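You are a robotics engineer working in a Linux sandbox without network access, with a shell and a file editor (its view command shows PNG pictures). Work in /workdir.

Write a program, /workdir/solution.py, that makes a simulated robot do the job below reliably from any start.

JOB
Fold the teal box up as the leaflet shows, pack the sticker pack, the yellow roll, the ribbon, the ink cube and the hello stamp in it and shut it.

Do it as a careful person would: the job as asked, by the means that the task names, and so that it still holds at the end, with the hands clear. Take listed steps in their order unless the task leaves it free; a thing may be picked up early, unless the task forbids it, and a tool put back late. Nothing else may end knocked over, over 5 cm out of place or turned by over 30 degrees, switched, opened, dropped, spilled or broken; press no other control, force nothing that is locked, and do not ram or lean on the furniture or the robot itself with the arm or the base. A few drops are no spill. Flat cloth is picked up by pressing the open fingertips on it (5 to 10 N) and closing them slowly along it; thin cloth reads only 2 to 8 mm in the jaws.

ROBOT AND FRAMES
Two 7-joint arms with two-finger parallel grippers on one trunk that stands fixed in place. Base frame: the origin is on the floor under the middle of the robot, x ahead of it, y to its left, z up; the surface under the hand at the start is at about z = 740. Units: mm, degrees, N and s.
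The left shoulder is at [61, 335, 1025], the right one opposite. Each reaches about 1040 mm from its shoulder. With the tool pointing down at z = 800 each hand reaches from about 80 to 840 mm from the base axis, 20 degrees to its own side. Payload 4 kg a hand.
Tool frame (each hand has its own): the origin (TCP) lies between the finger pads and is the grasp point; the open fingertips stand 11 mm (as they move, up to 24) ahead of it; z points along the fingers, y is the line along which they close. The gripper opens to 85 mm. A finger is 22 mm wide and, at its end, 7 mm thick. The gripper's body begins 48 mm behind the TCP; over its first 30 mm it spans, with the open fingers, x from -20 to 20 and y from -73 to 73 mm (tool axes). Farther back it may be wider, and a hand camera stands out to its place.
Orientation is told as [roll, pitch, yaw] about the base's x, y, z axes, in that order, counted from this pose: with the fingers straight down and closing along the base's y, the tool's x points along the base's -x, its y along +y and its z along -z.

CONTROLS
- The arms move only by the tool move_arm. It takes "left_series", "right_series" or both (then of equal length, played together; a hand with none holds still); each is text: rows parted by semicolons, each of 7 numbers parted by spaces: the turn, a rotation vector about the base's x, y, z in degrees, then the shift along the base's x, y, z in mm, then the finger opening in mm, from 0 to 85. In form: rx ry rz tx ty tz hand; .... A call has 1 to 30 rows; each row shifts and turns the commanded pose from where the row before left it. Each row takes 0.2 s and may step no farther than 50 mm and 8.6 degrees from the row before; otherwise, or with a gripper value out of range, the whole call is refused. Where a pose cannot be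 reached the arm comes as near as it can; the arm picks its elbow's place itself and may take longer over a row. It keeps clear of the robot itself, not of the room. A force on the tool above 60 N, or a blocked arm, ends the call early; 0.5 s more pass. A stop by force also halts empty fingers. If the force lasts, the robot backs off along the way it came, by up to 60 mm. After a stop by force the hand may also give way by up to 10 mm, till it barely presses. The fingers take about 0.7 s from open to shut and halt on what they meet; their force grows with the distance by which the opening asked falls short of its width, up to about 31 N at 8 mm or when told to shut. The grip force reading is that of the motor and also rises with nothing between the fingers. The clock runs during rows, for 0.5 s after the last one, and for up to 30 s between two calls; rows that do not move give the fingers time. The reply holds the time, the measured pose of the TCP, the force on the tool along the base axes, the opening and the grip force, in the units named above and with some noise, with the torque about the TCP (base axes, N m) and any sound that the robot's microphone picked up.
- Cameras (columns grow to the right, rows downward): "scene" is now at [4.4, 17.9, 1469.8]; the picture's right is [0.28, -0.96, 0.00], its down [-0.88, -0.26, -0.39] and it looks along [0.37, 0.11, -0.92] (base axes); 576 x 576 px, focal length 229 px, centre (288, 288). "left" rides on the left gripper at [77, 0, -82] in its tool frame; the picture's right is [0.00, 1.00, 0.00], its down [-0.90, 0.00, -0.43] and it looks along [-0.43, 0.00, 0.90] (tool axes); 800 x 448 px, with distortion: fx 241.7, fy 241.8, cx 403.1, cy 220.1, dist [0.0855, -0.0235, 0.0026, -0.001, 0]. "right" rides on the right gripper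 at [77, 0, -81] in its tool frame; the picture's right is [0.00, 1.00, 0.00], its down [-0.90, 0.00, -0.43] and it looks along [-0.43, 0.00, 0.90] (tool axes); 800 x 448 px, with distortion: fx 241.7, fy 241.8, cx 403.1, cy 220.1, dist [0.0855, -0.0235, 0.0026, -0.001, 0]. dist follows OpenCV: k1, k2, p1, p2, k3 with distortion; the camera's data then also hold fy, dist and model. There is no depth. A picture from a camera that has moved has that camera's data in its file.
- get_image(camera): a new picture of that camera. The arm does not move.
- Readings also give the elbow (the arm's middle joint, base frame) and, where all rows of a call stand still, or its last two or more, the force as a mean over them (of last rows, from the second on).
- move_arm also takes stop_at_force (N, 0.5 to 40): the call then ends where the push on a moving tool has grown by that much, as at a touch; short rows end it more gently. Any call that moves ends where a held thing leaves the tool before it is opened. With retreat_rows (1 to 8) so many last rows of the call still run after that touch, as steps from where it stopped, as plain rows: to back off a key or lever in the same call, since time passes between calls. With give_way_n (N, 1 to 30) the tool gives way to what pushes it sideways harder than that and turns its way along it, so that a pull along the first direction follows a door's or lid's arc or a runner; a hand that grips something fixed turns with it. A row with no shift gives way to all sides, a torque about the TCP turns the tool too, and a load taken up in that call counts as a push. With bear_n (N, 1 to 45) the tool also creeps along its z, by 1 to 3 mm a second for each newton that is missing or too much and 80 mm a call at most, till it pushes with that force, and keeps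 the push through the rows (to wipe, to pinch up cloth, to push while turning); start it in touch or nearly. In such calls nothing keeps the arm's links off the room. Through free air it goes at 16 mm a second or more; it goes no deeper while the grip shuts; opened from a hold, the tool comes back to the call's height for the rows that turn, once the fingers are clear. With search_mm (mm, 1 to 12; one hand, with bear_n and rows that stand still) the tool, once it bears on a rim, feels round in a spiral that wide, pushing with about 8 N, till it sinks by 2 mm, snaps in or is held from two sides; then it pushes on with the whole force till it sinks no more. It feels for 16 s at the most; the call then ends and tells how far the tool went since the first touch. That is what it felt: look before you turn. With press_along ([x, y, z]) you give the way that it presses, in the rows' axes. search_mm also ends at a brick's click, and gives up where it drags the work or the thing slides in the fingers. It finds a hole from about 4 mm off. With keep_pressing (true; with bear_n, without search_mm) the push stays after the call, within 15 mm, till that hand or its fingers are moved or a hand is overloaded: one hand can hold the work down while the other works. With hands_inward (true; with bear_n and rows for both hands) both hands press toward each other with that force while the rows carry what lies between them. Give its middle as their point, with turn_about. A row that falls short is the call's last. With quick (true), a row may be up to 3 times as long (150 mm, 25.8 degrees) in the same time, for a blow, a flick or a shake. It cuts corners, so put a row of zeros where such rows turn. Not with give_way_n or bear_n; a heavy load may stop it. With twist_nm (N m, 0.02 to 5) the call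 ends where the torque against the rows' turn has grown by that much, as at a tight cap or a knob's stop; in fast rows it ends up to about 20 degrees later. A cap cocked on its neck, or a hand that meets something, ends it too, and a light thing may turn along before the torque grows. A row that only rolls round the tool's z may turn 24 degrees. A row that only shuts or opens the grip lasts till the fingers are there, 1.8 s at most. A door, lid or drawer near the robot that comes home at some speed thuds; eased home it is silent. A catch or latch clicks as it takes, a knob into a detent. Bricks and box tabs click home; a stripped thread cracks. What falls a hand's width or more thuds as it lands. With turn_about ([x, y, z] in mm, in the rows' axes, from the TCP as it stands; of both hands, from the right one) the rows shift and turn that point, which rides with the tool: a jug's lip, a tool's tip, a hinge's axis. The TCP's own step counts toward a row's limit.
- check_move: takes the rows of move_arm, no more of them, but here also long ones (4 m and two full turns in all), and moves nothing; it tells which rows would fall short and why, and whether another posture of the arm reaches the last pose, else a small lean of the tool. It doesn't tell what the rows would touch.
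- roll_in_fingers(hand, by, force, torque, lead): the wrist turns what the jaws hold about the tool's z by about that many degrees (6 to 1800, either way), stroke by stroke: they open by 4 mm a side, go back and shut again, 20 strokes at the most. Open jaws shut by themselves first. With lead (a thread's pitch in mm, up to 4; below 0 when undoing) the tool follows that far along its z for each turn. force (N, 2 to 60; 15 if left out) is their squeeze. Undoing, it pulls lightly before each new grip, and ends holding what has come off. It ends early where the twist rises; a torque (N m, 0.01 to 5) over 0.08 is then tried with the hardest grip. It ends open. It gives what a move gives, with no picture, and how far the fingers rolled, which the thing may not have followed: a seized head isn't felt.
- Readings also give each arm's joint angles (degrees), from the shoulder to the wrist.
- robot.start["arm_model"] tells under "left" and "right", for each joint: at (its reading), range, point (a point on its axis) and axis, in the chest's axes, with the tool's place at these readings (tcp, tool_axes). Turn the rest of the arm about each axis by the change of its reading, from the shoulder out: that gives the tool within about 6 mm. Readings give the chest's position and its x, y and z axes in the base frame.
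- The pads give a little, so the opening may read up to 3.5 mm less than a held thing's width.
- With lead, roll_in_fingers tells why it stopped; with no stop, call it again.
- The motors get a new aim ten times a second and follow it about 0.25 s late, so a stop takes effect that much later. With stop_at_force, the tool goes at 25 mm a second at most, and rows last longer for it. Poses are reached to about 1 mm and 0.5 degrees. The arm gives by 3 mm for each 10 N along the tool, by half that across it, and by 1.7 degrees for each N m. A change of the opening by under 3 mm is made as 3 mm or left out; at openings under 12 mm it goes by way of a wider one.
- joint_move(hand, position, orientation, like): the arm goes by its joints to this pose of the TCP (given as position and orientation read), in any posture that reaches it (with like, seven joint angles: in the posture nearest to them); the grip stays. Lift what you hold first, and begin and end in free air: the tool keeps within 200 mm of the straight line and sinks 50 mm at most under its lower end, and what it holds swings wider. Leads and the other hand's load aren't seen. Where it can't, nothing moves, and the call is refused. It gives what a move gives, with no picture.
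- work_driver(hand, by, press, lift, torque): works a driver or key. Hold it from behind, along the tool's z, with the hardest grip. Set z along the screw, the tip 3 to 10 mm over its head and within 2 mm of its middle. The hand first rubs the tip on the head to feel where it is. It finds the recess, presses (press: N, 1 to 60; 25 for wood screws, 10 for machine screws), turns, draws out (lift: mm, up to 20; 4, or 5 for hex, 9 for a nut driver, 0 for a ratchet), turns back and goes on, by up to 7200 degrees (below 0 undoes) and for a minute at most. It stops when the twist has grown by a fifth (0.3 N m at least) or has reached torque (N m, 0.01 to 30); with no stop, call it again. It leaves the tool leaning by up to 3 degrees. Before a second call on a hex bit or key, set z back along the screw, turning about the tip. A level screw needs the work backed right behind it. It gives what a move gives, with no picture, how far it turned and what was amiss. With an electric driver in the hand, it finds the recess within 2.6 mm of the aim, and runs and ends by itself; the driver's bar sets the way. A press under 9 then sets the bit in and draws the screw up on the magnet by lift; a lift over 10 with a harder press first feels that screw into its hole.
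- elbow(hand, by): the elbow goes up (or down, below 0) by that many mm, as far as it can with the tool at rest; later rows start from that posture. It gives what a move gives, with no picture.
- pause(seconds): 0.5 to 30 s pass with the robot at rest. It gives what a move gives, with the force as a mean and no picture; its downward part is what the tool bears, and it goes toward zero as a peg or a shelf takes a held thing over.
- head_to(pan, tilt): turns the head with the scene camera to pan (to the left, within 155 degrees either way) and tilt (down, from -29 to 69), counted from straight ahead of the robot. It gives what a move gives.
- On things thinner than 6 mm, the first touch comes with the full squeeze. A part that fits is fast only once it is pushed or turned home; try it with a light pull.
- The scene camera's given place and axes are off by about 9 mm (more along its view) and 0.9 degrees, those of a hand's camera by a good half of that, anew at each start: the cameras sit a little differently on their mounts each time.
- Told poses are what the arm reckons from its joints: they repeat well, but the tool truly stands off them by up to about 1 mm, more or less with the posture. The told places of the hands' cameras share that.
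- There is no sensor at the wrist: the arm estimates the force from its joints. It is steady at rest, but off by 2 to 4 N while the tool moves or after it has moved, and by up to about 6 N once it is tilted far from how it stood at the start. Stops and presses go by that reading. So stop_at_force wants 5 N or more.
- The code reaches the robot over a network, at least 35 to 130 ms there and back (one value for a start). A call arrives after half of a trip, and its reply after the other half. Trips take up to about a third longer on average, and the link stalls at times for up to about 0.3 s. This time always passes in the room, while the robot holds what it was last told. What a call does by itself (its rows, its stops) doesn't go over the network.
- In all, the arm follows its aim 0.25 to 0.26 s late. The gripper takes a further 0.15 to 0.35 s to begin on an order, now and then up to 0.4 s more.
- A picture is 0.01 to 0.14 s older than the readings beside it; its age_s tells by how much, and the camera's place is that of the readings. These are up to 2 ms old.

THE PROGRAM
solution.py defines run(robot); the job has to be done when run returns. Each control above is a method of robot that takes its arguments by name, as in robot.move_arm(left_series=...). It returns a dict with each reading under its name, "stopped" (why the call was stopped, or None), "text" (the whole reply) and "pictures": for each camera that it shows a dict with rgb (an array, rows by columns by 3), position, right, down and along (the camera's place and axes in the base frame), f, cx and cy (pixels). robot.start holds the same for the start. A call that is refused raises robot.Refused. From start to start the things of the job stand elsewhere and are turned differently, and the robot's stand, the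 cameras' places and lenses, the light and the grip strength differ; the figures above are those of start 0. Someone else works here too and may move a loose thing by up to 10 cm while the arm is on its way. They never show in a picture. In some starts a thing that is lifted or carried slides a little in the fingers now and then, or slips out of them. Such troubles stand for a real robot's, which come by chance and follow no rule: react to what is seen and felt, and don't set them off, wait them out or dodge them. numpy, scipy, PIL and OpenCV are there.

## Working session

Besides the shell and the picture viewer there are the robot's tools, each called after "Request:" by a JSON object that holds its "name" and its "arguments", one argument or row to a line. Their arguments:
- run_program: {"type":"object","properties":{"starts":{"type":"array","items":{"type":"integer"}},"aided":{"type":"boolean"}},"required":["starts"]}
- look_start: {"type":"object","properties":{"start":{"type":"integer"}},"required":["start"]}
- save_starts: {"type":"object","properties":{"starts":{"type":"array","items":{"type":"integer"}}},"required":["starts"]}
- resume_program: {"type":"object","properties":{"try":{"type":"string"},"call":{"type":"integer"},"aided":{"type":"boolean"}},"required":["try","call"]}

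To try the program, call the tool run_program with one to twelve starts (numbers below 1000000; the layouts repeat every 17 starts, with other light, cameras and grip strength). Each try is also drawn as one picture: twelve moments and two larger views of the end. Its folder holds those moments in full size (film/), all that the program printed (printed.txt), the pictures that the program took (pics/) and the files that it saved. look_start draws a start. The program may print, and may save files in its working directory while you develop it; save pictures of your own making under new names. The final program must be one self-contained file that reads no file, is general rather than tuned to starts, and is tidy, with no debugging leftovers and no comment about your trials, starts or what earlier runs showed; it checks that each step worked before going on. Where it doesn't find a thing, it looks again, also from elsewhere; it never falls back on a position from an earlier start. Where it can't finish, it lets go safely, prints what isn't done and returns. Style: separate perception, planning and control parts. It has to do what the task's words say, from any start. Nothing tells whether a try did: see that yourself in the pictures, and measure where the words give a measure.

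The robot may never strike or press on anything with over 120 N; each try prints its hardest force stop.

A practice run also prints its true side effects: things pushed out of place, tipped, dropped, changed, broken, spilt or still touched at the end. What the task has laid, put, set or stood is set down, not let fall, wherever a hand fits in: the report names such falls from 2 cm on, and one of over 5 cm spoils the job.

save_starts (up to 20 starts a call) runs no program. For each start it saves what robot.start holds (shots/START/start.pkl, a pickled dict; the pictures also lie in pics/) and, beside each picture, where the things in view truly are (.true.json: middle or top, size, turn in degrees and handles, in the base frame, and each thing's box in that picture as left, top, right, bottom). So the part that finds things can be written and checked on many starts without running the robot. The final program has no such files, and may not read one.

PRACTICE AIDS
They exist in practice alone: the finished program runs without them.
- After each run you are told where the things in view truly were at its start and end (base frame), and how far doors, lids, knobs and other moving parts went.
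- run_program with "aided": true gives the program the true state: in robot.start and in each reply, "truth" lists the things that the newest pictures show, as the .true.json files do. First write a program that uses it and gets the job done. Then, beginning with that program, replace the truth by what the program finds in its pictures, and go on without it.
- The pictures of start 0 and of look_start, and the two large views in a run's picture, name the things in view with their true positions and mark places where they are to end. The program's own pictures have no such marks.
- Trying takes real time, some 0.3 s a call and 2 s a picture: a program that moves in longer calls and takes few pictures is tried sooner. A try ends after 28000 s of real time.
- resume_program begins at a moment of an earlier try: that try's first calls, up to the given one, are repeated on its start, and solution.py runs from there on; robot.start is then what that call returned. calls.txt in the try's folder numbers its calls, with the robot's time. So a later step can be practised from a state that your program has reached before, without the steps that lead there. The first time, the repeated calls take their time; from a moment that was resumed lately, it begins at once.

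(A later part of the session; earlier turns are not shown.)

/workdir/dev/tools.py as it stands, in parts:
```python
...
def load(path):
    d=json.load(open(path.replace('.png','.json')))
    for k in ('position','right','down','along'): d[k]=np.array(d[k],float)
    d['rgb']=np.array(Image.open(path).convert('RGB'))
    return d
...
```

View /workdir/pics/m.png

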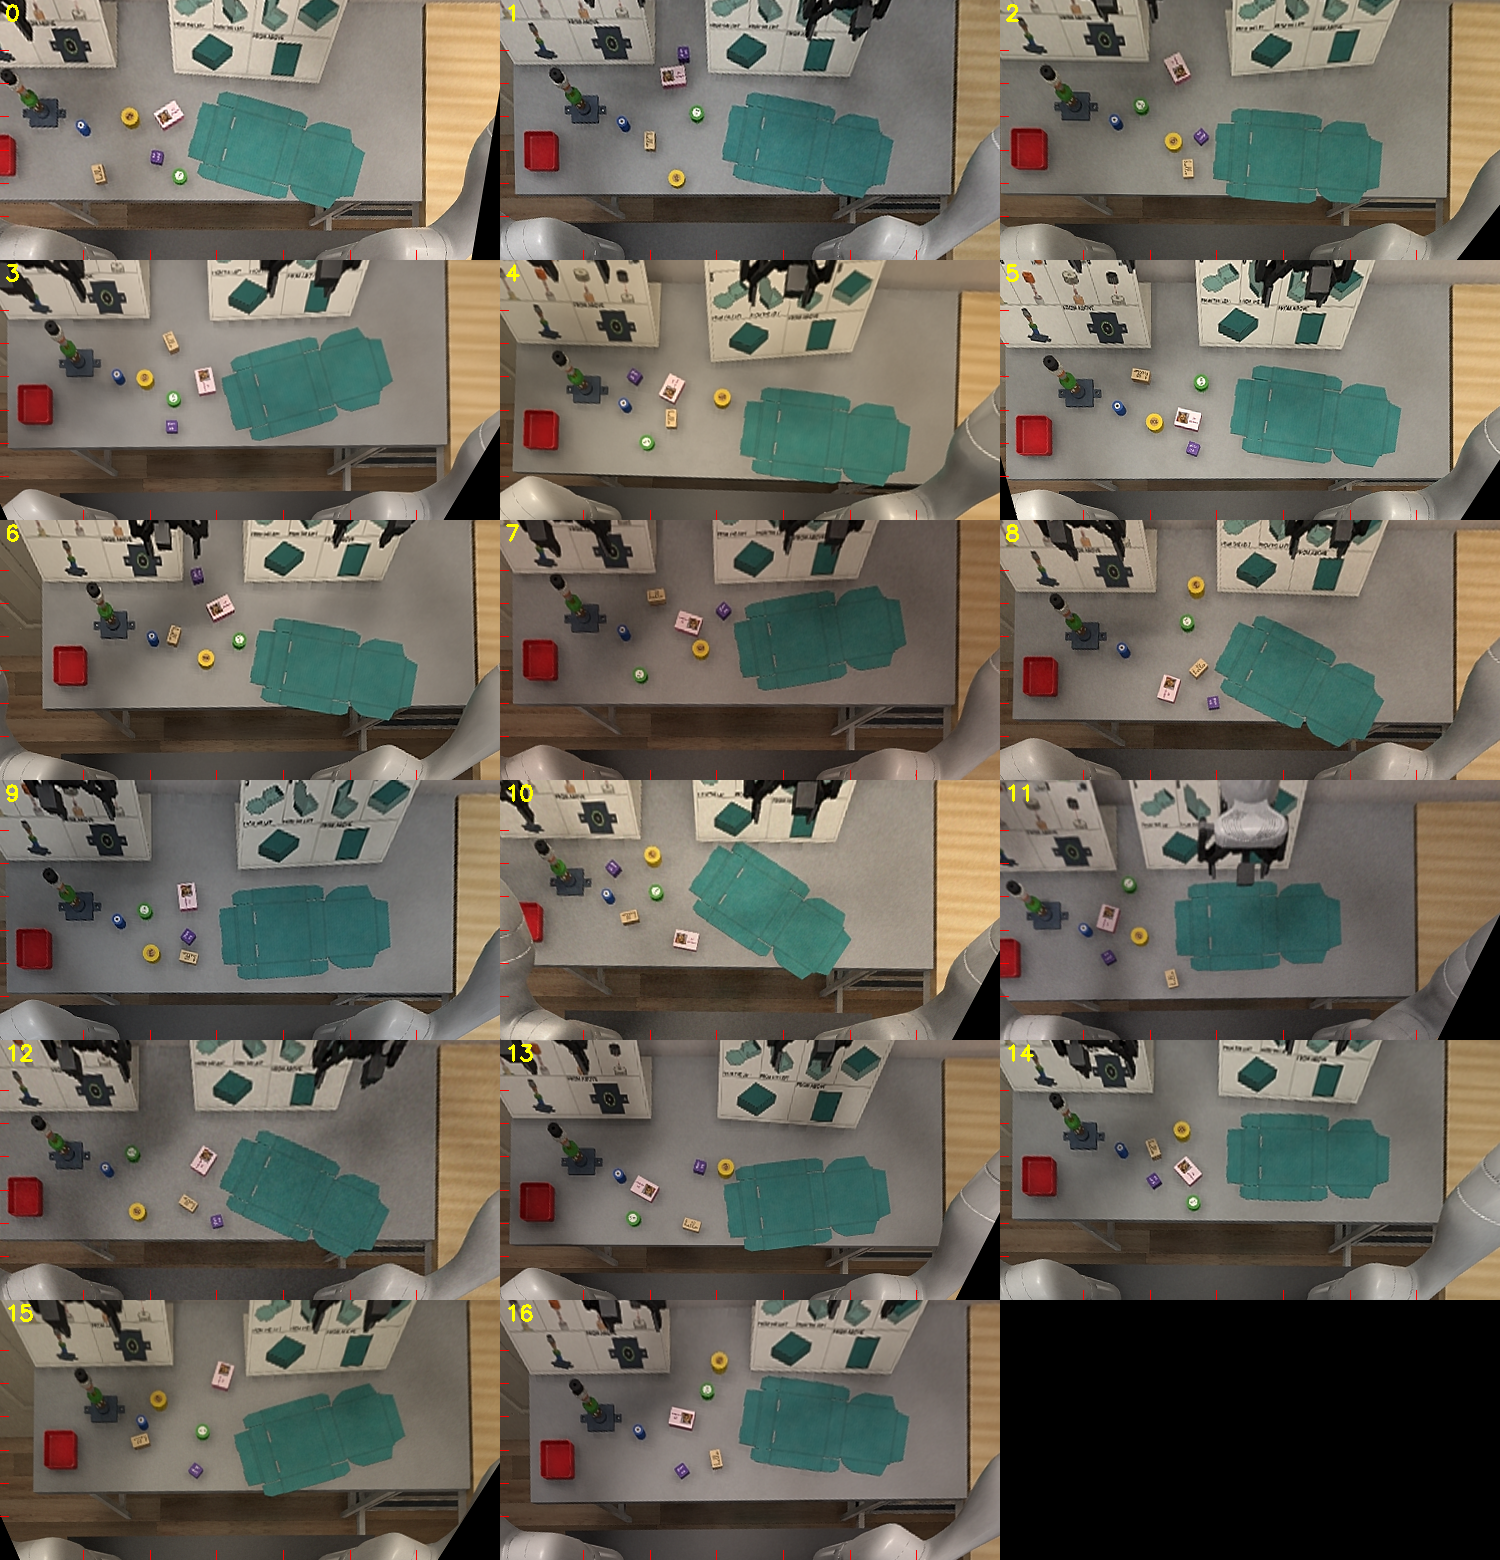

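```bash
cd /workdir && sed -n '/^def run/,$p' runs/011*/solution.py; cut -c1-200 runs/011*/printed.txt | tail -32; sed -n '/^def run/,$p' runs/012*/solution.py; cut -c1-200 runs/012*/printed.txt; python3 -c "import mujoco" ; python3 -c "import matplotlib; print(matplotlib.__version__)"
```

```text
def run(robot):
    c = Ctl(robot); c.frame()
    Rl = ori(90, 180, 3); Rr = ori(-90, 0, 0.5)
    c.move(left=[((-100,100,250), Rl, 85), ((-100,20,120), Rl, 85)], right=[((95,-20,250), Rr, 85), ((95,-20,120), Rr, 85)])
    c.move(left=[((-100,20,22), Rl)], right=[((95,-20,22), Rr)])
    c.say('left'); c.say('right')
    c.look('scene')
    c.go('left', ((-100,20,5), Rl), stop_at_force=5, tag='table')
    z = c.pose('left')[0][2]
    def both(l, r, tag):
        c.move(left=l+[(None,),(None,)], right=r+[(None,),(None,)]); c.say('left', tag); c.say('right', tag)
    both([((-92,20,z+0.3), Rl)], [((90,-20,14), Rr)], 'down')
    both([((-88,20,z+0.3), Rl)], [((87,-20,12), Rr)], 'near')
    both([((-88,20,z), Rl)], [((87,-20,4), Rr)], 'hold')
    push = 14
    u0 = -88.5+push
    both([((u0,20,z), Rl)], [((88.5-9,-20,4), Rr)], 'push')
    c.look('left')
    L = 45
    def arc(a): return (-86+42.5+(-L+push)*math.cos(math.radians(a)), 20, z+L*math.sin(math.radians(a)))
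    for a in (5, 10, 15, 20, 25, 30, 40, 50):
        both([(arc(a),)], [], 'arc%d' % a)
        c.look('left')
        if a > 8 and ang(c, 'right side') < 2: break
    c.go('left', (c.at('left')+V(-40,0,0),), tag='release')
    c.look('left')
near t=9.0 r p [ 87.9 -20.   13.4] F [ 1.7 -3.1  0.8] w 85.2 cmd [ 87. -20.  12.]  
hold t=10.2 l p [-88.8  19.8  14.1] F [-3.4  0.9  0.1] w 85.2 cmd [-88.   20.   13.3]  
hold t=10.2 r p [ 88.4 -19.9  12.9] F [-1.6 -4.2 13.3] w 85.6 cmd [ 87. -20.   4.]  
push t=11.4 l p [-83.7  18.1  13. ] F [-11.6   3.4   2.3] w 85.6 cmd [-74.5  20.   13.3]  
push t=11.4 r p [ 86.1 -20.2  12.7] F [ 7.3 -3.9  8.9] w 86.4 cmd [ 79.5 -20.    4. ]  
LOOK  {'box': ([498.0, -214.0, 741.0], 179.0, 0), 'left back ear': 0.2}
arc5 t=12.7 l p [-82.4  19.1  15.8] F [-10.3   2.4  -0.5] w 85.6 cmd [-74.4  20.   17.2]  
arc5 t=12.7 r p [ 86.1 -20.2  12.6] F [ 7.3 -3.8  8.7] w 86.4 cmd [ 79.5 -20.    4. ]  
LOOK  {'box': ([499.0, -214.0, 741.0], 179.0, 0), 'right side': 3.0, 'left back ear': 0.2}
arc10 t=14.1 l p [-81.8  18.8  19.4] F [-9.3  2.4 -2.1] w 85.6 cmd [-74.   20.   21.1]  
arc10 t=14.1 r p [ 85.9 -20.2  12.6] F [ 7.  -3.8  9. ] w 86.8 cmd [ 79.5 -20.    4. ]  
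LOOK  {'box': ([500.0, -214.0, 742.0], 179.0, 1), 'right side': 4.5, 'left side': 0.6, 'left back ear': 0.2, 'back wall': 0.2}
arc15 t=15.4 l p [-81.   18.6  22.6] F [-10.5   1.8  -1. ] w 85.6 cmd [-73.4  20.   24.9]  
arc15 t=15.4 r p [ 85.8 -20.3  12.8] F [ 7.2 -4.   9.5] w 86.8 cmd [ 79.5 -20.    4. ]  
LOOK  {'box': ([500.0, -214.0, 743.0], 179.0, 1), 'right side': 6.0, 'left side': 1.2, 'left back ear': 0.2, 'back wall': 0.4}
arc20 t=16.8 l p [-80.2  18.4  26.5] F [-9.8  1.9 -1.5] w 85.6 cmd [-72.6  20.   28.7]  
arc20 t=16.8 r p [ 85.4 -20.2  13.2] F [ 6.8 -4.5 10. ] w 86.4 cmd [ 79.5 -20.    4. ]  
LOOK  {'box': ([500.0, -214.0, 744.0], 179.0, 2), 'right side': 7.7, 'left side': 1.9, 'left back ear': 0.2, 'back wall': 0.7}
arc25 t=18.1 l p [-79.9  18.6  29.6] F [-9.7  2.1 -1.9] w 85.6 cmd [-71.6  20.   32.3]  
arc25 t=18.1 r p [ 85.2 -20.2  13.3] F [ 6.4 -4.4 10.7] w 86.4 cmd [ 79.5 -20.    4. ]  
LOOK  {'box': ([501.0, -214.0, 745.0], 179.0, 2), 'right side': 9.3, 'left side': 2.4, 'left back ear': 0.2, 'back wall': 0.8}
arc30 t=19.5 l p [-78.5  19.   33. ] F [-11.5   3.   -1.5] w 85.6 cmd [-70.3  20.   35.8]  
arc30 t=19.5 r p [ 85.2 -20.2  13.6] F [ 6.5 -4.5 11. ] w 86.4 cmd [ 79.5 -20.    4. ]  
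LOOK  {'box': ([502.0, -214.0, 746.0], 179.0, 3), 'right side': 10.6, 'left side': 3.0, 'left back ear': 0.2, 'back wall': 1.0}
arc40 t=20.8 l p [-76.   19.3  39.5] F [-12.4   2.4  -1. ] w 85.6 cmd [-67.2  20.   42.2]  
arc40 t=20.8 r p [ 84.7 -20.1  13.8] F [ 6.  -4.4 11.9] w 86.0 cmd [ 79.5 -20.    4. ]  
LOOK  {'box': ([503.0, -214.0, 748.0], 179.0, 4), 'right side': 14.1, 'left side': 4.1, 'left back ear': 0.2, 'back wall': 1.3}
arc50 t=22.1 l p [-63.9  19.2  47.8] F [-0.3  0.1  0.2] w 85.2 cmd [-63.4  20.   47.8]  
arc50 t=22.1 r p [ 84.6 -20.4  12.6] F [ 3.2 -3.9 10.7] w 86.4 cmd [ 79.5 -20.    4. ]  
LOOK  {'box': ([503.0, -214.0, 741.0], 179.0, 0), 'right side': 5.8, 'left back ear': 0.2}
release t=23.1 l p [-104.    20.3   47.7] F [ 0.6  1.  -0.3] w 85.2 cmd [-103.4   20.    47.8]  
LOOK  {'box': ([503.0, -214.0, 741.0], 179.0, 0), 'right side': 5.8, 'left back ear': 0.2}
def run(robot):
    c = Ctl(robot); c.look('left'); c.frame()
    c.move(left=[(c.at('left')+V(0,0,40),)], right=[(c.at('right')+V(0,0,40),)])
    c.sync('left'); c.sync('right')
    Rl = ori(90, 180, 10); Rr = ori(-270, -90, 20)
    Rr = ori(-90, -90, 25)
    c.move(left=[((-160,20,60), Rl, 0)], right=[((10,-40,60), Rr, 30)])
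    c.move(left=[((-160,20,40), Rl, 0)], right=[((10,-40,33), Rr, 30)])
    c.go('right', *[(None,)]*10, bear_n=30, press_along=(0,0,-1), keep_pressing=True, tag='bear')
    c.look('right'); c.frame()
    f = V(0,7,24)
    if (Rl @ f)[0] < (Rl @ V(0,-7,24))[0]: f = V(0,-7,24)
    def at(u, z, R=Rl): return (V(u,20,z) - R @ f, R)
    L = 45
    def arc(a, push): return at(-86-L*math.cos(math.radians(a))+push, max(2.8, L*math.sin(math.radians(a))-5))
    c.go('left', at(-140, 2.8), arc(6, 5), (None,), (None,), tag='in')
    c.look('right')
    for a in (15, 25, 40, 60):
        c.go('left', arc(a-5, 5), arc(a, 5), (None,), (None,), tag='arc%d' % a)
        c.look('right')
    c.go('left', (c.at('left')+V(-40,0,0),), tag='release')
    c.look('right')
    for u in (-105, -90, -80, -70, -60):
        c.go('left', at(-140, 25), at(u-10, 25), at(u, 25), (None,), (None,), tag='u%d' % u)
        c.look('right')
        c.go('left', at(-140, 25), tag='release')
        c.look('right')
    robot.pause(seconds=20)
    c.look('right', 'scene')
LOOK  {'box': ([503.0, -214.0, 741.0], 179.0, 0), 'right side': 5.8, 'left back ear': 0.2}
bear t=29.7 r p [ 10.9 -40.3  27.5] F [-4.  -1.7 29.1] w 32.0 cmd [ 10. -40.  33.]  
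LOOK  {'box': ([502.0, -214.0, 741.0], 179.0, 0), 'right side': 5.8, 'left back ear': 0.2}
in t=31.3 l p [-140.1   20.7   25.1] F [-4.1  1.8  0.4] w 0.0 cmd [-136.8   20.    25.2]  
LOOK  {'box': ([502.0, -214.0, 741.0], 179.0, 0), 'right side': 6.3, 'back wall': 0.2, 'left back ear': 0.2}
arc15 t=32.8 l p [-139.5   20.8   28. ] F [-6.3  2.7 -1.8] w 0.0 cmd [-135.5   20.    29.1]  
LOOK  {'box': ([502.0, -214.0, 741.0], 179.0, 0), 'right side': 9.9, 'back wall': 0.2, 'left back ear': 0.2}
arc25 t=34.3 l p [-137.9   20.5   34. ] F [-6.9  2.6 -1.6] w 0.0 cmd [-132.8   20.    36.4]  
LOOK  {'box': ([502.0, -214.0, 741.0], 179.0, 0), 'right side': 17.9, 'back wall': 0.2, 'left back ear': 0.2}
arc40 t=35.9 l p [-133.    20.6   43.9] F [-7.7  2.3 -2.2] w 0.0 cmd [-126.5   20.    46.3]  
LOOK  {'box': ([503.0, -214.0, 741.0], 179.0, 0), 'right side': 32.5, 'back wall': 0.2, 'left back ear': 0.2}
arc60 t=37.4 l p [-119.8   20.3   57.1] F [-7.8  4.4  2.6] w 0.0 cmd [-114.6   20.    56.4]  
LOOK  {'box': ([503.0, -214.0, 741.0], 179.0, 0), 'right side': 56.7, 'back wall': 0.2, 'left back ear': 0.2}
release t=38.5 l p [-155.6   20.1   56.6] F [-0.2  1.2 -0.1] w 0.0 cmd [-154.6   20.    56.4]  
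LOOK  {'box': ([503.0, -214.0, 741.0], 179.0, 0), 'right side': 25.4, 'back wall': 0.2, 'left back ear': 0.2}
u-105 t=40.2 l p [-117.    20.2   47.5] F [-0.9  0.3 -0.8] w 0.0 cmd [-116.1   20.    47.4]  
LOOK  {'box': ([503.0, -214.0, 741.0], 179.0, 0), 'right side': 25.4, 'back wall': 0.2, 'left back ear': 0.2}
release t=41.9 l p [-151.1   19.9   46.7] F [-0.5  0.5  1.2] w 0.0 cmd [-151.1   20.    47.4]  
LOOK  {'box': ([503.0, -214.0, 741.0], 179.0, 0), 'right side': 25.4, 'back wall': 0.2, 'left back ear': 0.2}
u-90 t=43.8 l p [-100.8   20.1   46.8] F [-0.4  0.6 -0.9] w 0.0 cmd [-101.1   20.    47.4]  
LOOK  {'box': ([503.0, -214.0, 741.0], 179.0, 0), 'right side': 25.4, 'back wall': 0.2, 'left back ear': 0.2, 'lid': -0.2}
release t=45.0 l p [-150.5   19.9   47.6] F [-0.   0.4  0. ] w 0.0 cmd [-151.1   20.    47.4]  
LOOK  {'box': ([503.0, -214.0, 741.0], 179.0, 0), 'right side': 25.4, 'back wall': 0.2, 'left back ear': 0.2, 'lid': -0.2}
u-80 t=46.9 l p [-90.8  20.   46.8] F [-0.5  0.2 -0.1] w 0.0 cmd [-91.1  20.   47.4]  
LOOK  {'box': ([503.0, -214.0, 741.0], 179.0, 0), 'right side': 25.4, 'back wall': 0.2, 'left back ear': 0.2, 'lid': -0.2}
release t=48.2 l p [-150.9   20.    47.4] F [-1.3  0.4 -0.5] w 0.0 cmd [-151.1   20.    47.4]  
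LOOK  {'box': ([503.0, -214.0, 741.0], 179.0, 0), 'right side': 25.4, 'back wall': 0.2, 'left back ear': 0.2, 'lid': -0.2}
u-70 t=50.1 l p [-81.   20.2  47. ] F [-0.5  0.3 -0.4] w 0.0 cmd [-81.1  20.   47.4]  
LOOK  {'box': ([503.0, -214.0, 741.0], 179.0, 0), 'right side': 25.4, 'back wall': 0.2, 'left back ear': 0.2}
release t=51.4 l p [-150.7   20.2   47.1] F [-0.7  0.9 -0.5] w 0.0 cmd [-151.1   20.    47.4]  
LOOK  {'box': ([503.0, -214.0, 741.0], 179.0, 0), 'right side': 25.4, 'back wall': 0.2, 'left back ear': 0.2, 'lid': -0.2}
u-60 t=53.3 l p [-70.6  20.   46.9] F [-0.9 -0.4  0.2] w 0.0 cmd [-71.1  20.   47.4]  
LOOK  {'box': ([503.0, -214.0, 741.0], 179.0, 0), 'right side': 25.4, 'back wall': 0.2, 'left back ear': 0.2}
release t=54.6 l p [-151.2   20.3   47.1] F [ 0.4 -0.4 -0.8] w 0.0 cmd [-151.1   20.    47.4]  
LOOK  {'box': ([503.0, -214.0, 741.0], 179.0, 0), 'right side': 25.4, 'back wall': 0.2, 'left back ear': 0.2, 'lid': -0.2}
LOOK  {'box': ([503.0, -214.0, 741.0], 179.0, 0), 'right side': 25.3, 'back wall': 0.2, 'left back ear': 0.2, 'lid': -0.2}Traceback (most recent call last):
  File "<string>", line 1, in <module>
    import matplotlib; print(matplotlib.__version__)
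    ^^^^^^^^^^^^^^^^^
ModuleNotFoundError: No module named 'matplotlib'
```

```bash
cd /workdir && python3 -c "import mujoco; print(mujoco.__version__)"; python3 - <<'EOF'
import pickle
s=pickle.load(open('shots/0/start.pkl','rb'))
print(s['arm_model']['left'])
EOF
```

```text
3.10.0
{'at': [8.61, 19.25, 26.01, 94.38, -8.92, 68.48, -160.58], 'range': [[-175.0, 175.0], [-126.0, 126.0], [-175.0, 175.0], [2.0, 145.0], [-175.0, 175.0], [-117.0, 117.0], [-175.0, 175.0]], 'point': [[60.0, 330.0, -128.4], [60.8, 335.3, 0.0], [130.3, 331.2, 198.6], [200.7, 314.8, 396.3], [385.2, 373.2, 318.8], [478.2, 405.8, 279.9], [478.1, 405.7, 112.4]], 'axis': [[0.0, 0.0, -1.0], [0.1497, 0.9887, 0.0], [0.3259, -0.0494, 0.9441], [-0.2748, 0.9506, 0.1446], [0.877, 0.3094, -0.3675], [-0.3326, 0.9431, 0.0003], [-0.0008, 0.0001, -1.0]], 'slides': [False, False, False, False, False, False, False], 'tcp': [478.0, 405.7, -29.6], 'tool_axes': [[-1.0, -0.0002, 0.0008], [-0.0002, 1.0, 0.0001], [-0.0008, 0.0001, -1.0]]}
```

```bash
cd /workdir && cat > dev/geo.py <<'EOF'
"""Offline clearance model: gripper and box as point clouds."""
import numpy as np, math, cv2
from scipy.spatial import cKDTree
from scipy.spatial.transform import Rotation as Rot
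def tip_ahead(w):
    y = 37.0-(85-w)/2
    return math.sqrt(57.5**2-y*y)-33
def boxpts(lo, hi, s):
    ax = [np.linspace(a, b, max(2, int(math.ceil((b-a)/s))+1)) for a, b in zip(lo, hi)]
    G = np.stack(np.meshgrid(*ax, indexing='ij'), -1).reshape(-1, 3)
    on = np.zeros(len(G), bool)
    for k in range(3): on |= np.isclose(G[:, k], lo[k]) | np.isclose(G[:, k], hi[k])
    return G[on]
_c = {}
def gripper(w):
    w = round(w)
    if w in _c: return _c[w]
    t = tip_ahead(w); h = w/2; P = []
    for s in (1, -1):
        m = np.array([1, s, 1])
        P.append(boxpts((-11, h, t-37.5), (11, h+7, t), 1.5)*m)
        P.append(boxpts((-7.5, h+7, t-37.5), (7.5, h+13.5, t-6), 2)*m)
        kn = 63+15*w/85
        for b in np.arange(37.5-t, 105, 3):
            out = np.interp(b, [37.5-t, 46-t, 72-27*w/85, 105], [h+13.5, h+28, kn, kn-15+15*w/85])
            inn = np.interp(b, [37.5-t, 48, 49], [h, h*0.6, 0])
            x = 14 if b < 35 else 19
            P.append(boxpts((-x, inn, -b-0.1), (x, out, -b), 3)*m)
    for b in np.arange(70, 360, 4):
        r = 40 if b < 140 else 47
        a = np.linspace(0, 2*np.pi, 60)
        P.append(np.stack([r*np.cos(a), r*np.sin(a), -b+0*a], 1))
    P.append(boxpts((-57, -22, -127), (-35, 22, -87), 4))
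    P.append(boxpts((35, -22, -125), (105, 22, -78), 4))
    P.append(boxpts((35, -55, -185), (90, 55, -140), 4))
    _c[w] = np.vstack(P)
    return _c[w]
def gpts(p, R, w): return gripper(w) @ np.asarray(R).T + np.asarray(p)
def rotm(a, d): return Rot.from_rotvec(np.array(a, float)*d, degrees=True).as_matrix()
def panels():
    P = {'base': (None, None, None, [(-86,-81),(86,-81),(86,81),(-86,81)])}
    for n, s in (('far', 1), ('near', -1)):
        P[n] = ('base', (86*s, 0), (0, -s, 0), [(86*s,-79),(131*s,-79),(131*s,77.5),(86*s,77.5)])
        P[n+'F'] = (n, (0, 77.5), (1, 0, 0), [(89*s,77.5),(129*s,77.5),(129*s,122),(115*s,136),(89*s,136)])
        P[n+'B'] = (n, (0, -79), (-1, 0, 0), [(89*s,-79),(129*s,-79),(129*s,-118),(117*s,-130),(89*s,-130)])
    P['front'] = ('base', (0, 81), (1, 0, 0), [(-85,81),(85,81),(85,126.5),(-85,126.5)])
    P['top'] = ('front', (0, 126.5), (1, 0, 0), [(-83,126.5),(83,126.5),(83,133.5),(-83,133.5)])
    P['inner'] = ('top', (0, 133.5), (1, 0, 0), [(-82,133.5),(82,133.5),(82,175),(-82,175)])
    P['back'] = ('base', (0, -81), (-1, 0, 0), [(-85,-81),(85,-81),(85,-126),(-85,-126)])
    P['lid'] = ('back', (0, -126), (-1, 0, 0), [(-81,-126),(81,-126),(81,-277),(-81,-277)])
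    P['flap'] = ('lid', (0, -277), (-1, 0, 0), [(-77,-277),(77,-277),(65,-316),(-65,-316)])
    for n, s in (('farW', 1), ('nearW', -1)):
        P[n] = ('lid', (81*s, 0), (0, -s, 0), [(81*s,-133),(105*s,-140),(119*s,-160),(119*s,-260),(81*s,-272)])
    return P
PAN = panels()
def fk(ang):
    T = {}
    for n, (par, pt, ax, poly) in PAN.items():
        if par is None: T[n] = (np.eye(3), np.zeros(3)); continue
        R = rotm(ax, ang.get(n, 0)); c = np.array([*pt, 1.5]); Rp, tp = T[par]
        T[n] = (Rp @ R, Rp @ (c-R @ c)+tp)
    return T
_p = {}
def ppts(n):
    if n not in _p:
        poly = np.array(PAN[n][3], np.float32); lo, hi = poly.min(0), poly.max(0)
        G = np.stack(np.meshgrid(np.arange(lo[0], hi[0]+.1, 1.5), np.arange(lo[1], hi[1]+.1, 1.5)), -1).reshape(-1, 2)
        G = G[[cv2.pointPolygonTest(poly, (float(a), float(b)), False) >= 0 for a, b in G]]
        _p[n] = cKDTree(np.c_[G, np.full(len(G), 1.5)])
    return _p[n]
def clear_box(pose, ang, lim=25):
    G = gpts(*pose); out = {}
    for n, (R, t) in fk(ang).items():
        d = ppts(n).query((G-t) @ R, distance_upper_bound=lim+2)[0].min()-1.5
        if d < lim: out[n] = round(float(d), 1)
    if G[:, 2].min() < lim: out['table'] = round(float(G[:, 2].min()), 1)
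    return out
def clear_hands(a, b): return round(float(cKDTree(gpts(*a)).query(gpts(*b))[0].min()), 1)
def draw(poses, ang, sc=1.5):
    """views: from the robot (v left, z up), from above, from the front wall side"""
    ims = []
    for ax, (x0, x1), (y0, y1) in (((lambda P: (-P[:,1], P[:,2])), (-230, 330), (-20, 330)), ((lambda P: (-P[:,1], P[:,0])), (-230, 330), (-175, 175)), ((lambda P: (P[:,0], P[:,2])), (-280, 280), (-20, 330))):
        im = np.full((int((y1-y0)*sc), int((x1-x0)*sc), 3), 255, np.uint8)
        def px(P):
            x, y = ax(P); return np.stack([(x-x0)*sc, (y1-y)*sc], 1).astype(np.int32)
        for pose, col in zip(poses, ((200,60,60), (60,60,200), (200,150,0), (120,120,120))):
            q = px(gpts(*pose)); ok = (q >= 0).all(1) & (q[:,0] < im.shape[1]) & (q[:,1] < im.shape[0]); im[q[ok,1], q[ok,0]] = col
        for n, (R, t) in fk(ang).items():
            P = np.array([(*p, 1.5) for p in PAN[n][3]]) @ R.T+t
            cv2.polylines(im, [px(P)], True, (0,130,120), 2)
        cv2.rectangle(im, (0,0), (im.shape[1]-1, im.shape[0]-1), (0,0,0))
        ims.append(im)
    return np.hstack(ims)
EOF
cat > dev/base2.py <<'EOF'
import numpy as np, cv2, math, time
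np.set_printoptions(suppress=True)
from scipy.spatial.transform import Rotation as Rot
R0 = np.diag([-1.0, 1.0, -1.0])
L, R_ = 'left', 'right'
def V(*a): return np.array(a, float)
def sind(a): return math.sin(math.radians(a))
def cosd(a): return math.cos(math.radians(a))
def rot(axis, deg):
    a = {'x': V(1,0,0), 'y': V(0,1,0), 'z': V(0,0,1)}[axis] if isinstance(axis, str) else np.asarray(axis, float)/np.linalg.norm(axis)
    return Rot.from_rotvec(a*deg, degrees=True).as_matrix()
def pose_of(r, h):
    return np.array(r[h+'_position'], float), Rot.from_euler('xyz', r[h+'_orientation'], degrees=True).as_matrix() @ R0
def tip_ahead(w):
    y = 37.0-(85-w)/2
    return math.sqrt(57.5**2-y*y)-33
def ori(yaw, lu=0, lv=0):
    """yaw about z, then the wrist leans by lu degrees toward +u and lv toward +v"""
    return Rot.from_rotvec([-lv, lu, 0], degrees=True).as_matrix() @ rot('z', yaw) @ R0
def corners(w):
    t = tip_ahead(w)
    return np.array([(x, y, t) for x in (-11, 11) for y in (-w/2-7, w/2+7)])
def tip(p, R, w=0):
    """pose with the middle of the fingertips over p and their lowest corner at p's height"""
    q = V(*p)-R @ V(0, 0, tip_ahead(w))
    q[2] = p[2]-(corners(w) @ R.T)[:, 2].min()
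    return q, R, w
def edge(p, R, toward, w=0):
    """pose with the fingertip edge that leads toward a direction at p"""
    f = V(0, w/2+7, tip_ahead(w))
    if R[:, 1] @ V(*toward) < 0: f[1] *= -1
    return V(*p)-R @ f, R, w
STILL = (None,)
class Ctl:
    def __init__(s, robot):
        s.robot = robot; s.last = robot.start
        s.w = {h: float(min(85, robot.start[h+'_width'])) for h in (L, R_)}
        for h in s.w:
            if s.w[h] < 2: s.w[h] = 0
        s.cmd = {h: pose_of(s.last, h) for h in s.w}
        s.truth = {}; s.calls = 0
        s.o = V(0,0,0); s.K = np.eye(3)
        s.note(robot.start)
    def note(s, r):
        for t in r.get('truth', []) or []: s.truth[t['name']] = t
    def frame(s):
        t = s.truth['teal box']; s.o = V(t['centre'][0], t['centre'][1], 740); s.K = rot('z', t['yaw']-180)
    def pose(s, h):
        p, R = pose_of(s.last, h)
        return s.K.T @ (p-s.o), s.K.T @ R
    def force(s, h): return s.K.T @ V(*s.last[h+'_ft_force'])
    def say(s, h, tag=''):
        p, R = s.pose(h)
        extra = [l[:110] for l in s.last['text'].split('\n') if not l.startswith(('stopped','left_','right_','chest','head','time','left j','right j'))]
        print(tag, 't=%.1f'%s.last['time'], h[0], 'p', p.round(1), 'F', s.force(h).round(1), 'w', s.last[h+'_width'], 'cmd', s.at(h).round(1), (s.last['stopped'] or '')[:70], extra or '')
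    def rows(s, h, wps, step, dstep=8):
        p0, R1 = s.cmd[h]; out = []
        for wp in wps:
            p, R, w = (list(wp)+[None, None])[:3]
            p = p0 if p is None else s.o + s.K @ V(*p)
            R = R1 if R is None else s.K @ R
            if w is not None: s.w[h] = w
            rv = Rot.from_matrix(R @ R1.T).as_rotvec(degrees=True); d = p-p0
            n = int(max(1, math.ceil(np.linalg.norm(d)/step), math.ceil(np.linalg.norm(rv)/dstep)))
            out += [list(rv/n)+list(d/n)+[s.w[h]]]*n
            p0, R1 = p, R
        s.cmd[h] = (p0, R1)
        return out
    def sync(s, h): s.cmd[h] = pose_of(s.last, h)
    def move(s, left=(), right=(), step=45, **kw):
        before = dict(s.cmd)
        rows = {h: s.rows(h, w, step) for h, w in ((L, left), (R_, right))}
        n = max(len(r) for r in rows.values())
        for h in rows: rows[h] += [[0]*6+[s.w[h]]]*(n-len(rows[h]))
        for i in range(0, n, 30):
            args = {h+'_series': ';'.join(' '.join('%.3f' % v for v in r) for r in rows[h][i:i+30]) for h in rows}
            s.last = s.robot.move_arm(**args, **kw); s.note(s.last); s.calls += 1
            extra = [l[:150] for l in s.last['text'].split('\n') if not l.startswith(('stopped','left_','right_','chest','head','time','left j','right j'))]
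            if extra or s.last['stopped']: print('  !', s.last['time'], s.last['stopped'] or '', extra)
            if s.last['stopped']:
                for h in rows:
                    pm = pose_of(s.last, h)[0]; p, R = before[h]; best = None
                    for r in rows[h]:
                        d = V(*r[3:6]); t = float(np.clip((pm-p) @ d/max(d @ d, 1e-9), 0, 1))
                        e = np.linalg.norm(p+t*d-pm)
                        if best is None or e < best[0]: best = (e, p+t*d, Rot.from_rotvec(V(*r[:3])*t, degrees=True).as_matrix() @ R)
                        p = p+d; R = Rot.from_rotvec(r[:3], degrees=True).as_matrix() @ R
                    s.cmd[h] = best[1:]
                break
        return s.last
    def at(s, h): return s.K.T @ (s.cmd[h][0]-s.o)
    def by(s, h, *d): return (s.at(h)+V(*d),)
    def go(s, h, *wps, tag='', **kw):
        r = s.move(**{h: list(wps)}, **kw)
        if tag: s.say(h, tag)
        return r
    def press(s, h, force, first=8):
        """from just touching: push down till the force is about right"""
        z0 = s.pose(h)[0][2]; f0 = s.force(h)[2]
        s.go(h, s.by(h, 0, 0, -first), STILL, STILL, step=4)
        d = s.pose(h)[0][2]-s.at(h)[2]; f = s.force(h)[2]-f0
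        s.go(h, s.by(h, 0, 0, -min(20, d*(force/max(f, 4)-1))), STILL, STILL, step=4, tag='press')
    def look(s, *cams, tag=''):
        out = {}
        for cam in cams:
            r = s.robot.get_image(camera=cam); s.note(r); s.calls += 1
            for t in r.get('truth', []) or []:
                if 'now' in t and abs(t['now']) > 0.6: out[t['name'][9:]] = t['now']
                if t['name'] == 'teal box': out['box'] = '%d,%d,%d/%d/%d' % (*t['centre'], t['yaw'], t['tilt'])
        sh = lambda k: k.replace('right ','N').replace('left ','F').replace(' ','').replace('frontear','fe').replace('backear','be').replace('lidwing','wing').replace('wall','')
        print('LOOK', s.calls, tag, ' '.join('%s=%s' % (sh(k), v) for k, v in sorted(out.items())))
        return r
EOF
cat > /tmp/t1.py <<'EOF'
import sys; sys.path.insert(0,'/workdir/dev')
from base2 import *; import geo
from PIL import Image
H = tip((10,-50,3), ori(-90,0,-30), 30)
ims=[]
for a,v,lv in ((0,0,0),(60,0,0),(90,15,8),(120,30,15),(150,30,15),(160,30,15)):
    P = edge((-86-38*cosd(a)-2*sind(a), v, 1.5+38*sind(a)-2*cosd(a)), ori(270,-10,lv), (1,0,0))
    print(a, geo.clear_hands(H,P), geo.clear_box(P,{'near':a}), geo.clear_box(H,{'near':a}))
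    if a in (60,150): ims.append(geo.draw([H,P],{'near':a},1.1))
Image.fromarray(np.vstack(ims)).save('/workdir/pics/m.png')
EOF
python3 /tmp/t1.py
```

```text
0 64.8 {'near': -1.0, 'table': -2.9} {'base': 0.1, 'back': 17.9, 'table': 3.0}
60 57.2 {'near': -1.4} {'base': 0.1, 'back': 17.9, 'table': 3.0}
90 43.6 {'near': -1.2} {'base': 0.1, 'back': 17.9, 'table': 3.0}
120 51.9 {'near': -0.9} {'base': 0.1, 'nearB': 24.1, 'back': 17.9, 'table': 3.0}
150 49.8 {'base': 14.0, 'near': -1.1, 'table': 17.0} {'base': 0.1, 'near': 21.8, 'nearB': 22.8, 'back': 17.9, 'table': 3.0}
160 47.7 {'base': 8.2, 'near': -1.3, 'table': 11.1} {'base': 0.1, 'near': 23.7, 'back': 17.9, 'table': 3.0}
```

View /workdir/pics/m.png

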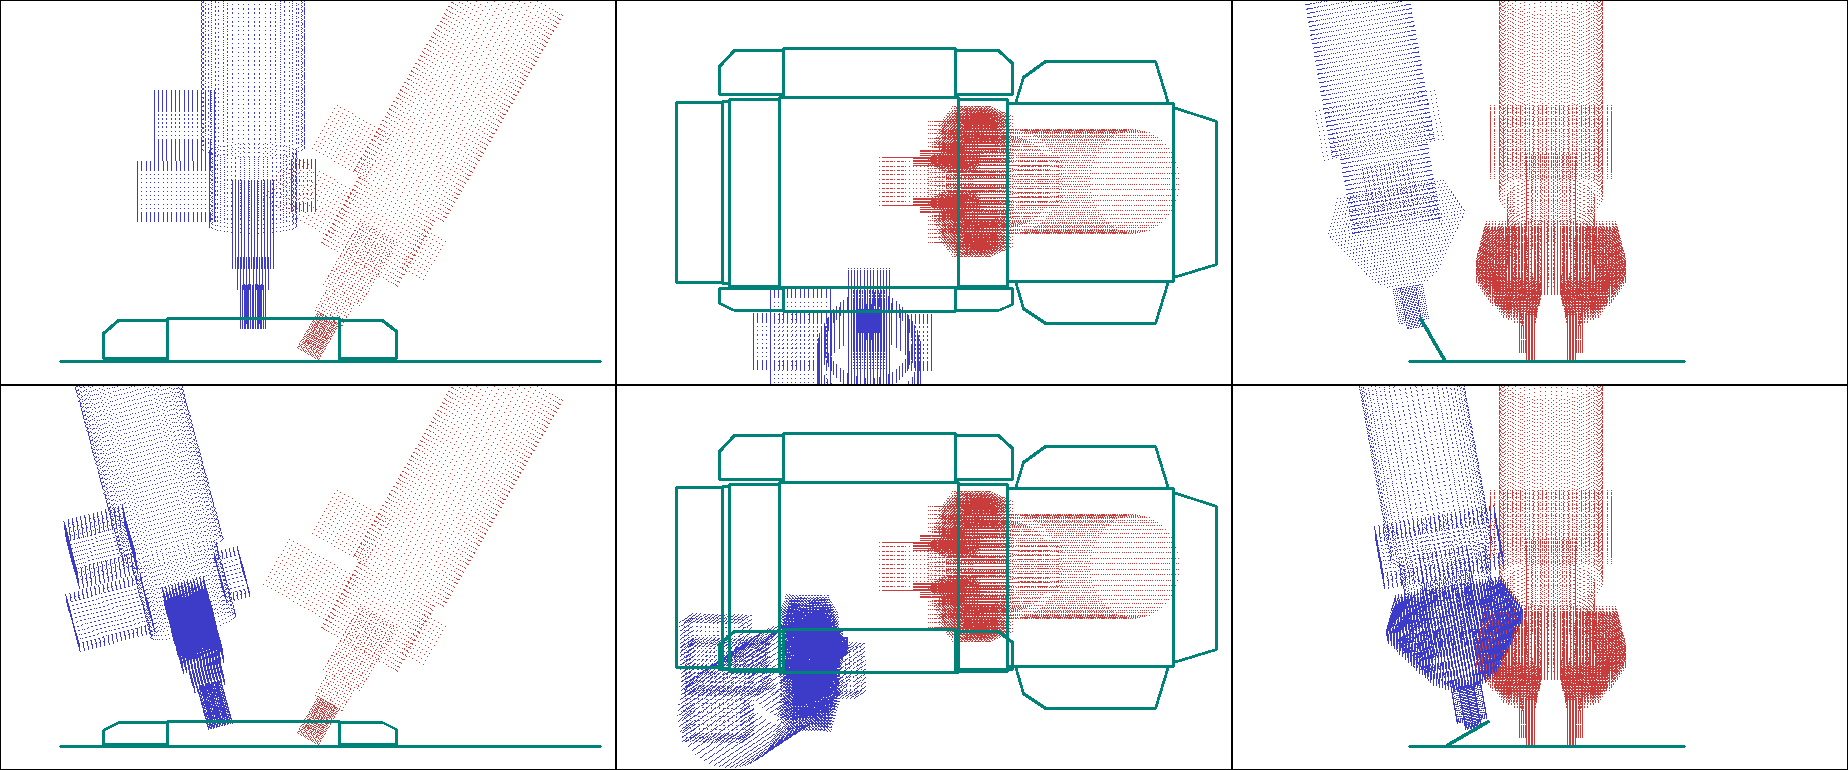

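```bash
cd /workdir && cat > dev/base2.py <<'EOF'
import numpy as np, cv2, math, time
np.set_printoptions(suppress=True)
from scipy.spatial.transform import Rotation as Rot
R0 = np.diag([-1.0, 1.0, -1.0])
LH, RH = 'left', 'right'
def V(*a): return np.array(a, float)
def sind(a): return math.sin(math.radians(a))
def cosd(a): return math.cos(math.radians(a))
def rz(deg): return Rot.from_rotvec([0, 0, deg], degrees=True).as_matrix()
def pose_of(r, h):
    return np.array(r[h+'_position'], float), Rot.from_euler('xyz', r[h+'_orientation'], degrees=True).as_matrix() @ R0
def tip_ahead(w):
    y = 37.0-(85-w)/2
    return math.sqrt(57.5**2-y*y)-33
def axes(o):
    """o = (yaw, lean toward +u, lean toward +v)"""
    return Rot.from_rotvec([-o[2], o[1], 0], degrees=True).as_matrix() @ rz(o[0]) @ R0
def attitude(R, h):
    z = -R[:, 2]; a = math.degrees(math.acos(np.clip(z[2], -1, 1))); n = max(math.hypot(z[0], z[1]), 1e-9)
    lu, lv = a*z[0]/n, a*z[1]/n
    M = axes((0, lu, lv)).T @ R
    yaw = -math.degrees(math.atan2(M[1, 0], M[0, 0])); lo = -50 if h == LH else -310
    return V((yaw-lo) % 360+lo, lu, lv)
def corners(w):
    t = tip_ahead(w)
    return np.array([(x, y, t) for x in (-11, 11) for y in (-w/2-7, w/2+7)])
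def tip(p, o, w=0):
    """pose with the middle of the fingertips over p and their lowest corner at p's height"""
    R = axes(o); q = V(*p)-R @ V(0, 0, tip_ahead(w))
    q[2] = p[2]-(corners(w) @ R.T)[:, 2].min()
    return q, o, w
def edge(p, o, toward, w=0):
    """pose with the fingertip edge that leads toward a direction at p"""
    R = axes(o); f = V(0, w/2+7, tip_ahead(w))
    if R[:, 1] @ V(*toward) < 0: f[1] *= -1
    return V(*p)-R @ f, o, w
STILL = (None,)
SKIP = ('stopped','left_','right_','chest','head','time','left j','right j')
class Ctl:
    def __init__(s, robot):
        s.robot = robot; s.last = robot.start
        s.w = {h: float(min(85, robot.start[h+'_width'])) for h in (LH, RH)}
        for h in s.w:
            if s.w[h] < 2: s.w[h] = 0
        s.cmd = {}
        for h in s.w: s.sync(h)
        s.truth = {}; s.calls = 0
        s.o = V(0,0,0); s.yaw = 0; s.K = np.eye(3)
        s.note(robot.start)
    def note(s, r):
        for t in r.get('truth', []) or []: s.truth[t['name']] = t
    def frame(s, x=None, y=None, yaw=None):
        if x is None:
            t = s.truth['teal box']; x, y = t['centre'][:2]; yaw = t['yaw'] % 360-180
        s.o = V(x, y, 740); s.yaw = yaw; s.K = rz(yaw)
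    def pose(s, h):
        p, R = pose_of(s.last, h)
        return s.K.T @ (p-s.o), s.K.T @ R
    def force(s, h): return s.K.T @ V(*s.last[h+'_ft_force'])
    def say(s, h, tag=''):
        p, R = s.pose(h)
        print(tag, '#%d t=%.1f'%(s.calls, s.last['time']), h[0], 'p', p.round(1), 'F', s.force(h).round(1), 'w', s.last[h+'_width'], 'lag', (s.at(h)-p).round(1))
    def sync(s, h):
        p, R = pose_of(s.last, h); s.cmd[h] = (p, attitude(R, h))
    def path(s, h, wps, step, dstep=7.5):
        p0, o0 = s.cmd[h]; out = []
        for wp in wps:
            p, o, w = (list(wp)+[None, None])[:3]
            p = p0 if p is None else s.o + s.K @ V(*p)
            o = o0 if o is None else V(o[0]+s.yaw, *(s.K[:2, :2] @ V(*o[1:])))
            if w is not None: s.w[h] = w
            n = int(max(1, math.ceil(np.linalg.norm(p-p0)/step), math.ceil(np.linalg.norm(o-o0)/dstep)))
            out += [(p0+(p-p0)*k/n, o0+(o-o0)*k/n, s.w[h]) for k in range(1, n+1)]
            p0, o0 = p, o
        return out
    def move(s, left=(), right=(), step=45, **kw):
        paths = {h: s.path(h, w, step) for h, w in ((LH, left), (RH, right))}
        n = max(len(r) for r in paths.values())
        for h, P in paths.items():
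            P.insert(0, (*s.cmd[h], s.w[h])); P += [P[-1]]*(n+1-len(P))
        for i in range(0, n, 30):
            args = {}
            for h, P in paths.items():
                Q = P[i:i+31]
                args[h+'_series'] = ';'.join(' '.join('%.3f' % v for v in (*Rot.from_matrix(axes(b[1]) @ axes(a[1]).T).as_rotvec(degrees=True), *(b[0]-a[0]), b[2])) for a, b in zip(Q, Q[1:]))
                s.cmd[h] = Q[-1][:2]
            s.last = s.robot.move_arm(**args, **kw); s.note(s.last); s.calls += 1
            extra = [l[:170] for l in s.last['text'].split('\n') if not l.startswith(SKIP)]
            if extra or s.last['stopped']: print('  !', s.calls, s.last['stopped'] or '', extra)
            if s.last['stopped']:
                for h, P in paths.items():
                    pm = pose_of(s.last, h)[0]; best = None; Q = P[i:i+31]
                    for a, b in zip(Q, Q[1:]):
                        d = b[0]-a[0]; t = float(np.clip((pm-a[0]) @ d/max(d @ d, 1e-9), 0, 1))
                        e = np.linalg.norm(a[0]+t*d-pm)
                        if best is None or e < best[0]: best = (e, a[0]+t*d, a[1]+t*(b[1]-a[1]))
                    s.cmd[h] = best[1:]
                break
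        return s.last
    def at(s, h): return s.K.T @ (s.cmd[h][0]-s.o)
    def by(s, h, *d): return (s.at(h)+V(*d),)
    def go(s, h, *wps, tag='', **kw):
        r = s.move(**{h: list(wps)}, **kw)
        if tag: s.say(h, tag)
        return r
    def press(s, hands, force, first=8):
        """from just above: push down till the force is about right"""
        s.move(left=[STILL]*2); f0 = {h: s.force(h)[2] for h in hands}
        s.move(**{h: [s.by(h, 0, 0, -first), STILL, STILL] for h in hands}, step=4)
        more = {h: min(20, (s.pose(h)[0][2]-s.at(h)[2])*(force/max(s.force(h)[2]-f0[h], 4)-1)) for h in hands}
        s.move(**{h: [s.by(h, 0, 0, -more[h]), STILL, STILL] for h in hands}, step=4)
        for h in hands: s.say(h, 'press')
    def look(s, *cams, tag=''):
        out = {}
        for cam in cams:
            r = s.robot.get_image(camera=cam); s.note(r); s.calls += 1
            for t in r.get('truth', []) or []:
                if 'now' in t and abs(t['now']) > 0.6: out[t['name'][9:]] = t['now']
                if t['name'] == 'teal box': out['box'] = '%d,%d,%d/%d/%d' % (*t['centre'], t['yaw'], t['tilt'])
        sh = lambda k: k.replace('right ','N').replace('left ','F').replace(' ','').replace('frontear','fe').replace('backear','be').replace('lidwing','wing').replace('wall','')
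        print('LOOK #%d' % s.calls, tag, ' '.join('%s=%s' % (sh(k), v) for k, v in sorted(out.items())))
        return r
EOF
cat > dev/steps.py <<'EOF'
def hover(P, z): return (V(P[0][0], P[0][1], z), *P[1:])
def slide(c, x, y):
    A = tip((0,30,4), (90,0,20)); B = tip((0,-200,4), (-90,0,-20))
    c.move(left=[hover(A,200), hover(A,60), A], right=[hover(B,200), hover(B,60), B])
    c.press((LH, RH), 12)
    pa, pb = c.at(LH), c.at(RH)
    x0, y0, a0 = c.o[0], c.o[1], c.yaw
    n = int(max(abs(a0)/2, math.hypot(x-x0, y-y0)/8))+1
    rel = lambda p, k: c.K.T @ (V(x0+(x-x0)*k/n, y0+(y-y0)*k/n, 740)+rz(a0*(1-k/n)) @ p-c.o)
    ori = lambda o, k: (o[0]-a0*k/n, *(rz(-a0*k/n)[:2,:2] @ V(*o[1:])))
    c.move(left=[(rel(pa,k), ori(A[1],k)) for k in range(1,n+1)]+[STILL]*2, right=[(rel(pb,k), ori(B[1],k)) for k in range(1,n+1)])
    c.say(LH,'slid'); c.say(RH,'slid')
    c.move(left=[c.by(LH,0,0,20), c.by(LH,0,0,90)], right=[c.by(RH,0,0,20), c.by(RH,0,0,90)], step=15)
    c.look(RH); c.frame()
HOLD = {RH: lambda u, v: tip((u,v,4), (-90,0,-30), 30), LH: lambda u, v: tip((u,v,4), (90,0,30), 30)}
def hold(c, h, u, v, force=28):
    P = HOLD[h](u, v)
    c.go(h, hover(P,110), hover(P,45), P)
    c.press((h,), force)
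def unhold(c, h):
    c.go(h, (V(*c.at(h)[:2], 35),), step=6)
def side_arc(s, a, v, o, r=38, push=0):
    return edge((s*(86+r*cosd(a)+2*sind(a)-push), v, 1.5+r*sind(a)-2*cosd(a)), o, (-s,0,0))
def overfold(c, h, s, yaw, top=166):
    t = 1 if h == LH else -1
    def P(a):
        k = min(1, max(0, (a-60)/50))
        return side_arc(s, a, t*30*k, (yaw, s*10, t*15*k))
    c.go(h, *[P(a) for a in range(65, top+1, 7)], P(top), STILL, STILL, tag='over')
    c.go(h, *[STILL]*22)
    c.look(LH if h == RH else RH, tag='held')
    c.go(h, *[P(a) for a in range(top-10, 99, -10)], edge((s*100, t*30, 40), (yaw,s*10,t*15), (-s,0,0)), edge((s*125, t*30, 42), (yaw,s*10,t*15), (-s,0,0)), step=12)
    c.look(LH if h == RH else RH, tag='rest')
def near_side(c):
    o = (270,-25,0)
    E = lambda u, z, o=o: edge((u,0,z), o, (1,0,0))
    c.go(LH, hover(E(-145,0),150))
    hold(c, RH, 0, -50)
    c.go(LH, E(-145,30), E(-145,-4))
    c.go(LH, E(-126,-4), step=8)
    c.go(LH, E(-125,4), E(-123,12), STILL, STILL, step=4, tag='under')
    c.look(RH)
    c.go(LH, *[side_arc(-1, a, 0, (270,-25+15*(a-30)/30,0), push=2) for a in (30,40,50,60)], tag='60')
    overfold(c, LH, -1, 270)
def lift_edge(c, h, at, out, yaw, push, rise):
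    """friction lift of a flat edge through `at`, facing `out`"""
    out = V(*out); o = (yaw, *(3*out[:2]))
    E = lambda d, z: edge(V(*at)+out*d+V(0,0,z), o, -out)
    c.go(h, hover(E(7,0),110), E(7,12))
    c.go(h, E(7,-3), STILL, STILL, step=5, tag='table')
    z0 = c.pose(h)[0][2]-E(7,0)[0][2]
    print('z0', round(z0,1))
    c.go(h, E(7,z0-1), E(-push,z0-1), STILL, STILL, step=4, tag='push')
    c.go(h, E(-push,z0+rise), STILL, STILL, step=2, tag='lift')
    c.look(LH if h == RH else RH)
    c.go(h, E(7,z0+rise), step=3)
    c.look(LH if h == RH else RH)
    return z0
def far_side(c):
    c.go(RH, hover(edge((138,0,0), (-270,3,0), (-1,0,0)), 150))
    hold(c, LH, 0, 45)
    c.look(LH); c.frame()
    z0 = lift_edge(c, RH, (131,0,0), (1,0,0), -270, 7, 8)
    o = (-270,10,0)
    E = lambda u, z: edge((u,0,z), o, (-1,0,0))
    c.go(RH, E(138,z0+1), E(126,z0+1), STILL, STILL, step=4, tag='in')
    c.go(RH, *[E(86+45*cosd(a)-5, max(2.8, 45*sind(a)-5)) for a in range(10,41,5)], STILL, STILL, tag='40')
    c.look(LH)
    c.go(RH, *[E(86+45*cosd(a)-5, 45*sind(a)-5) for a in (50,60)])
    overfold(c, RH, 1, -270)
EOF
cat > dev/e4.py <<'EOF'
def run(robot):
    c = Ctl(robot); c.frame()
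    slide(c, 410, -230)
    near_side(c)
    c.go(LH, c.by(LH,0,40,110))
    unhold(c, RH); c.go(RH, c.by(RH,0,-60,110))
    far_side(c)
    c.look('scene')
EOF
cat dev/base2.py dev/steps.py dev/e4.py > solution.py
```

```text
(no output)
```

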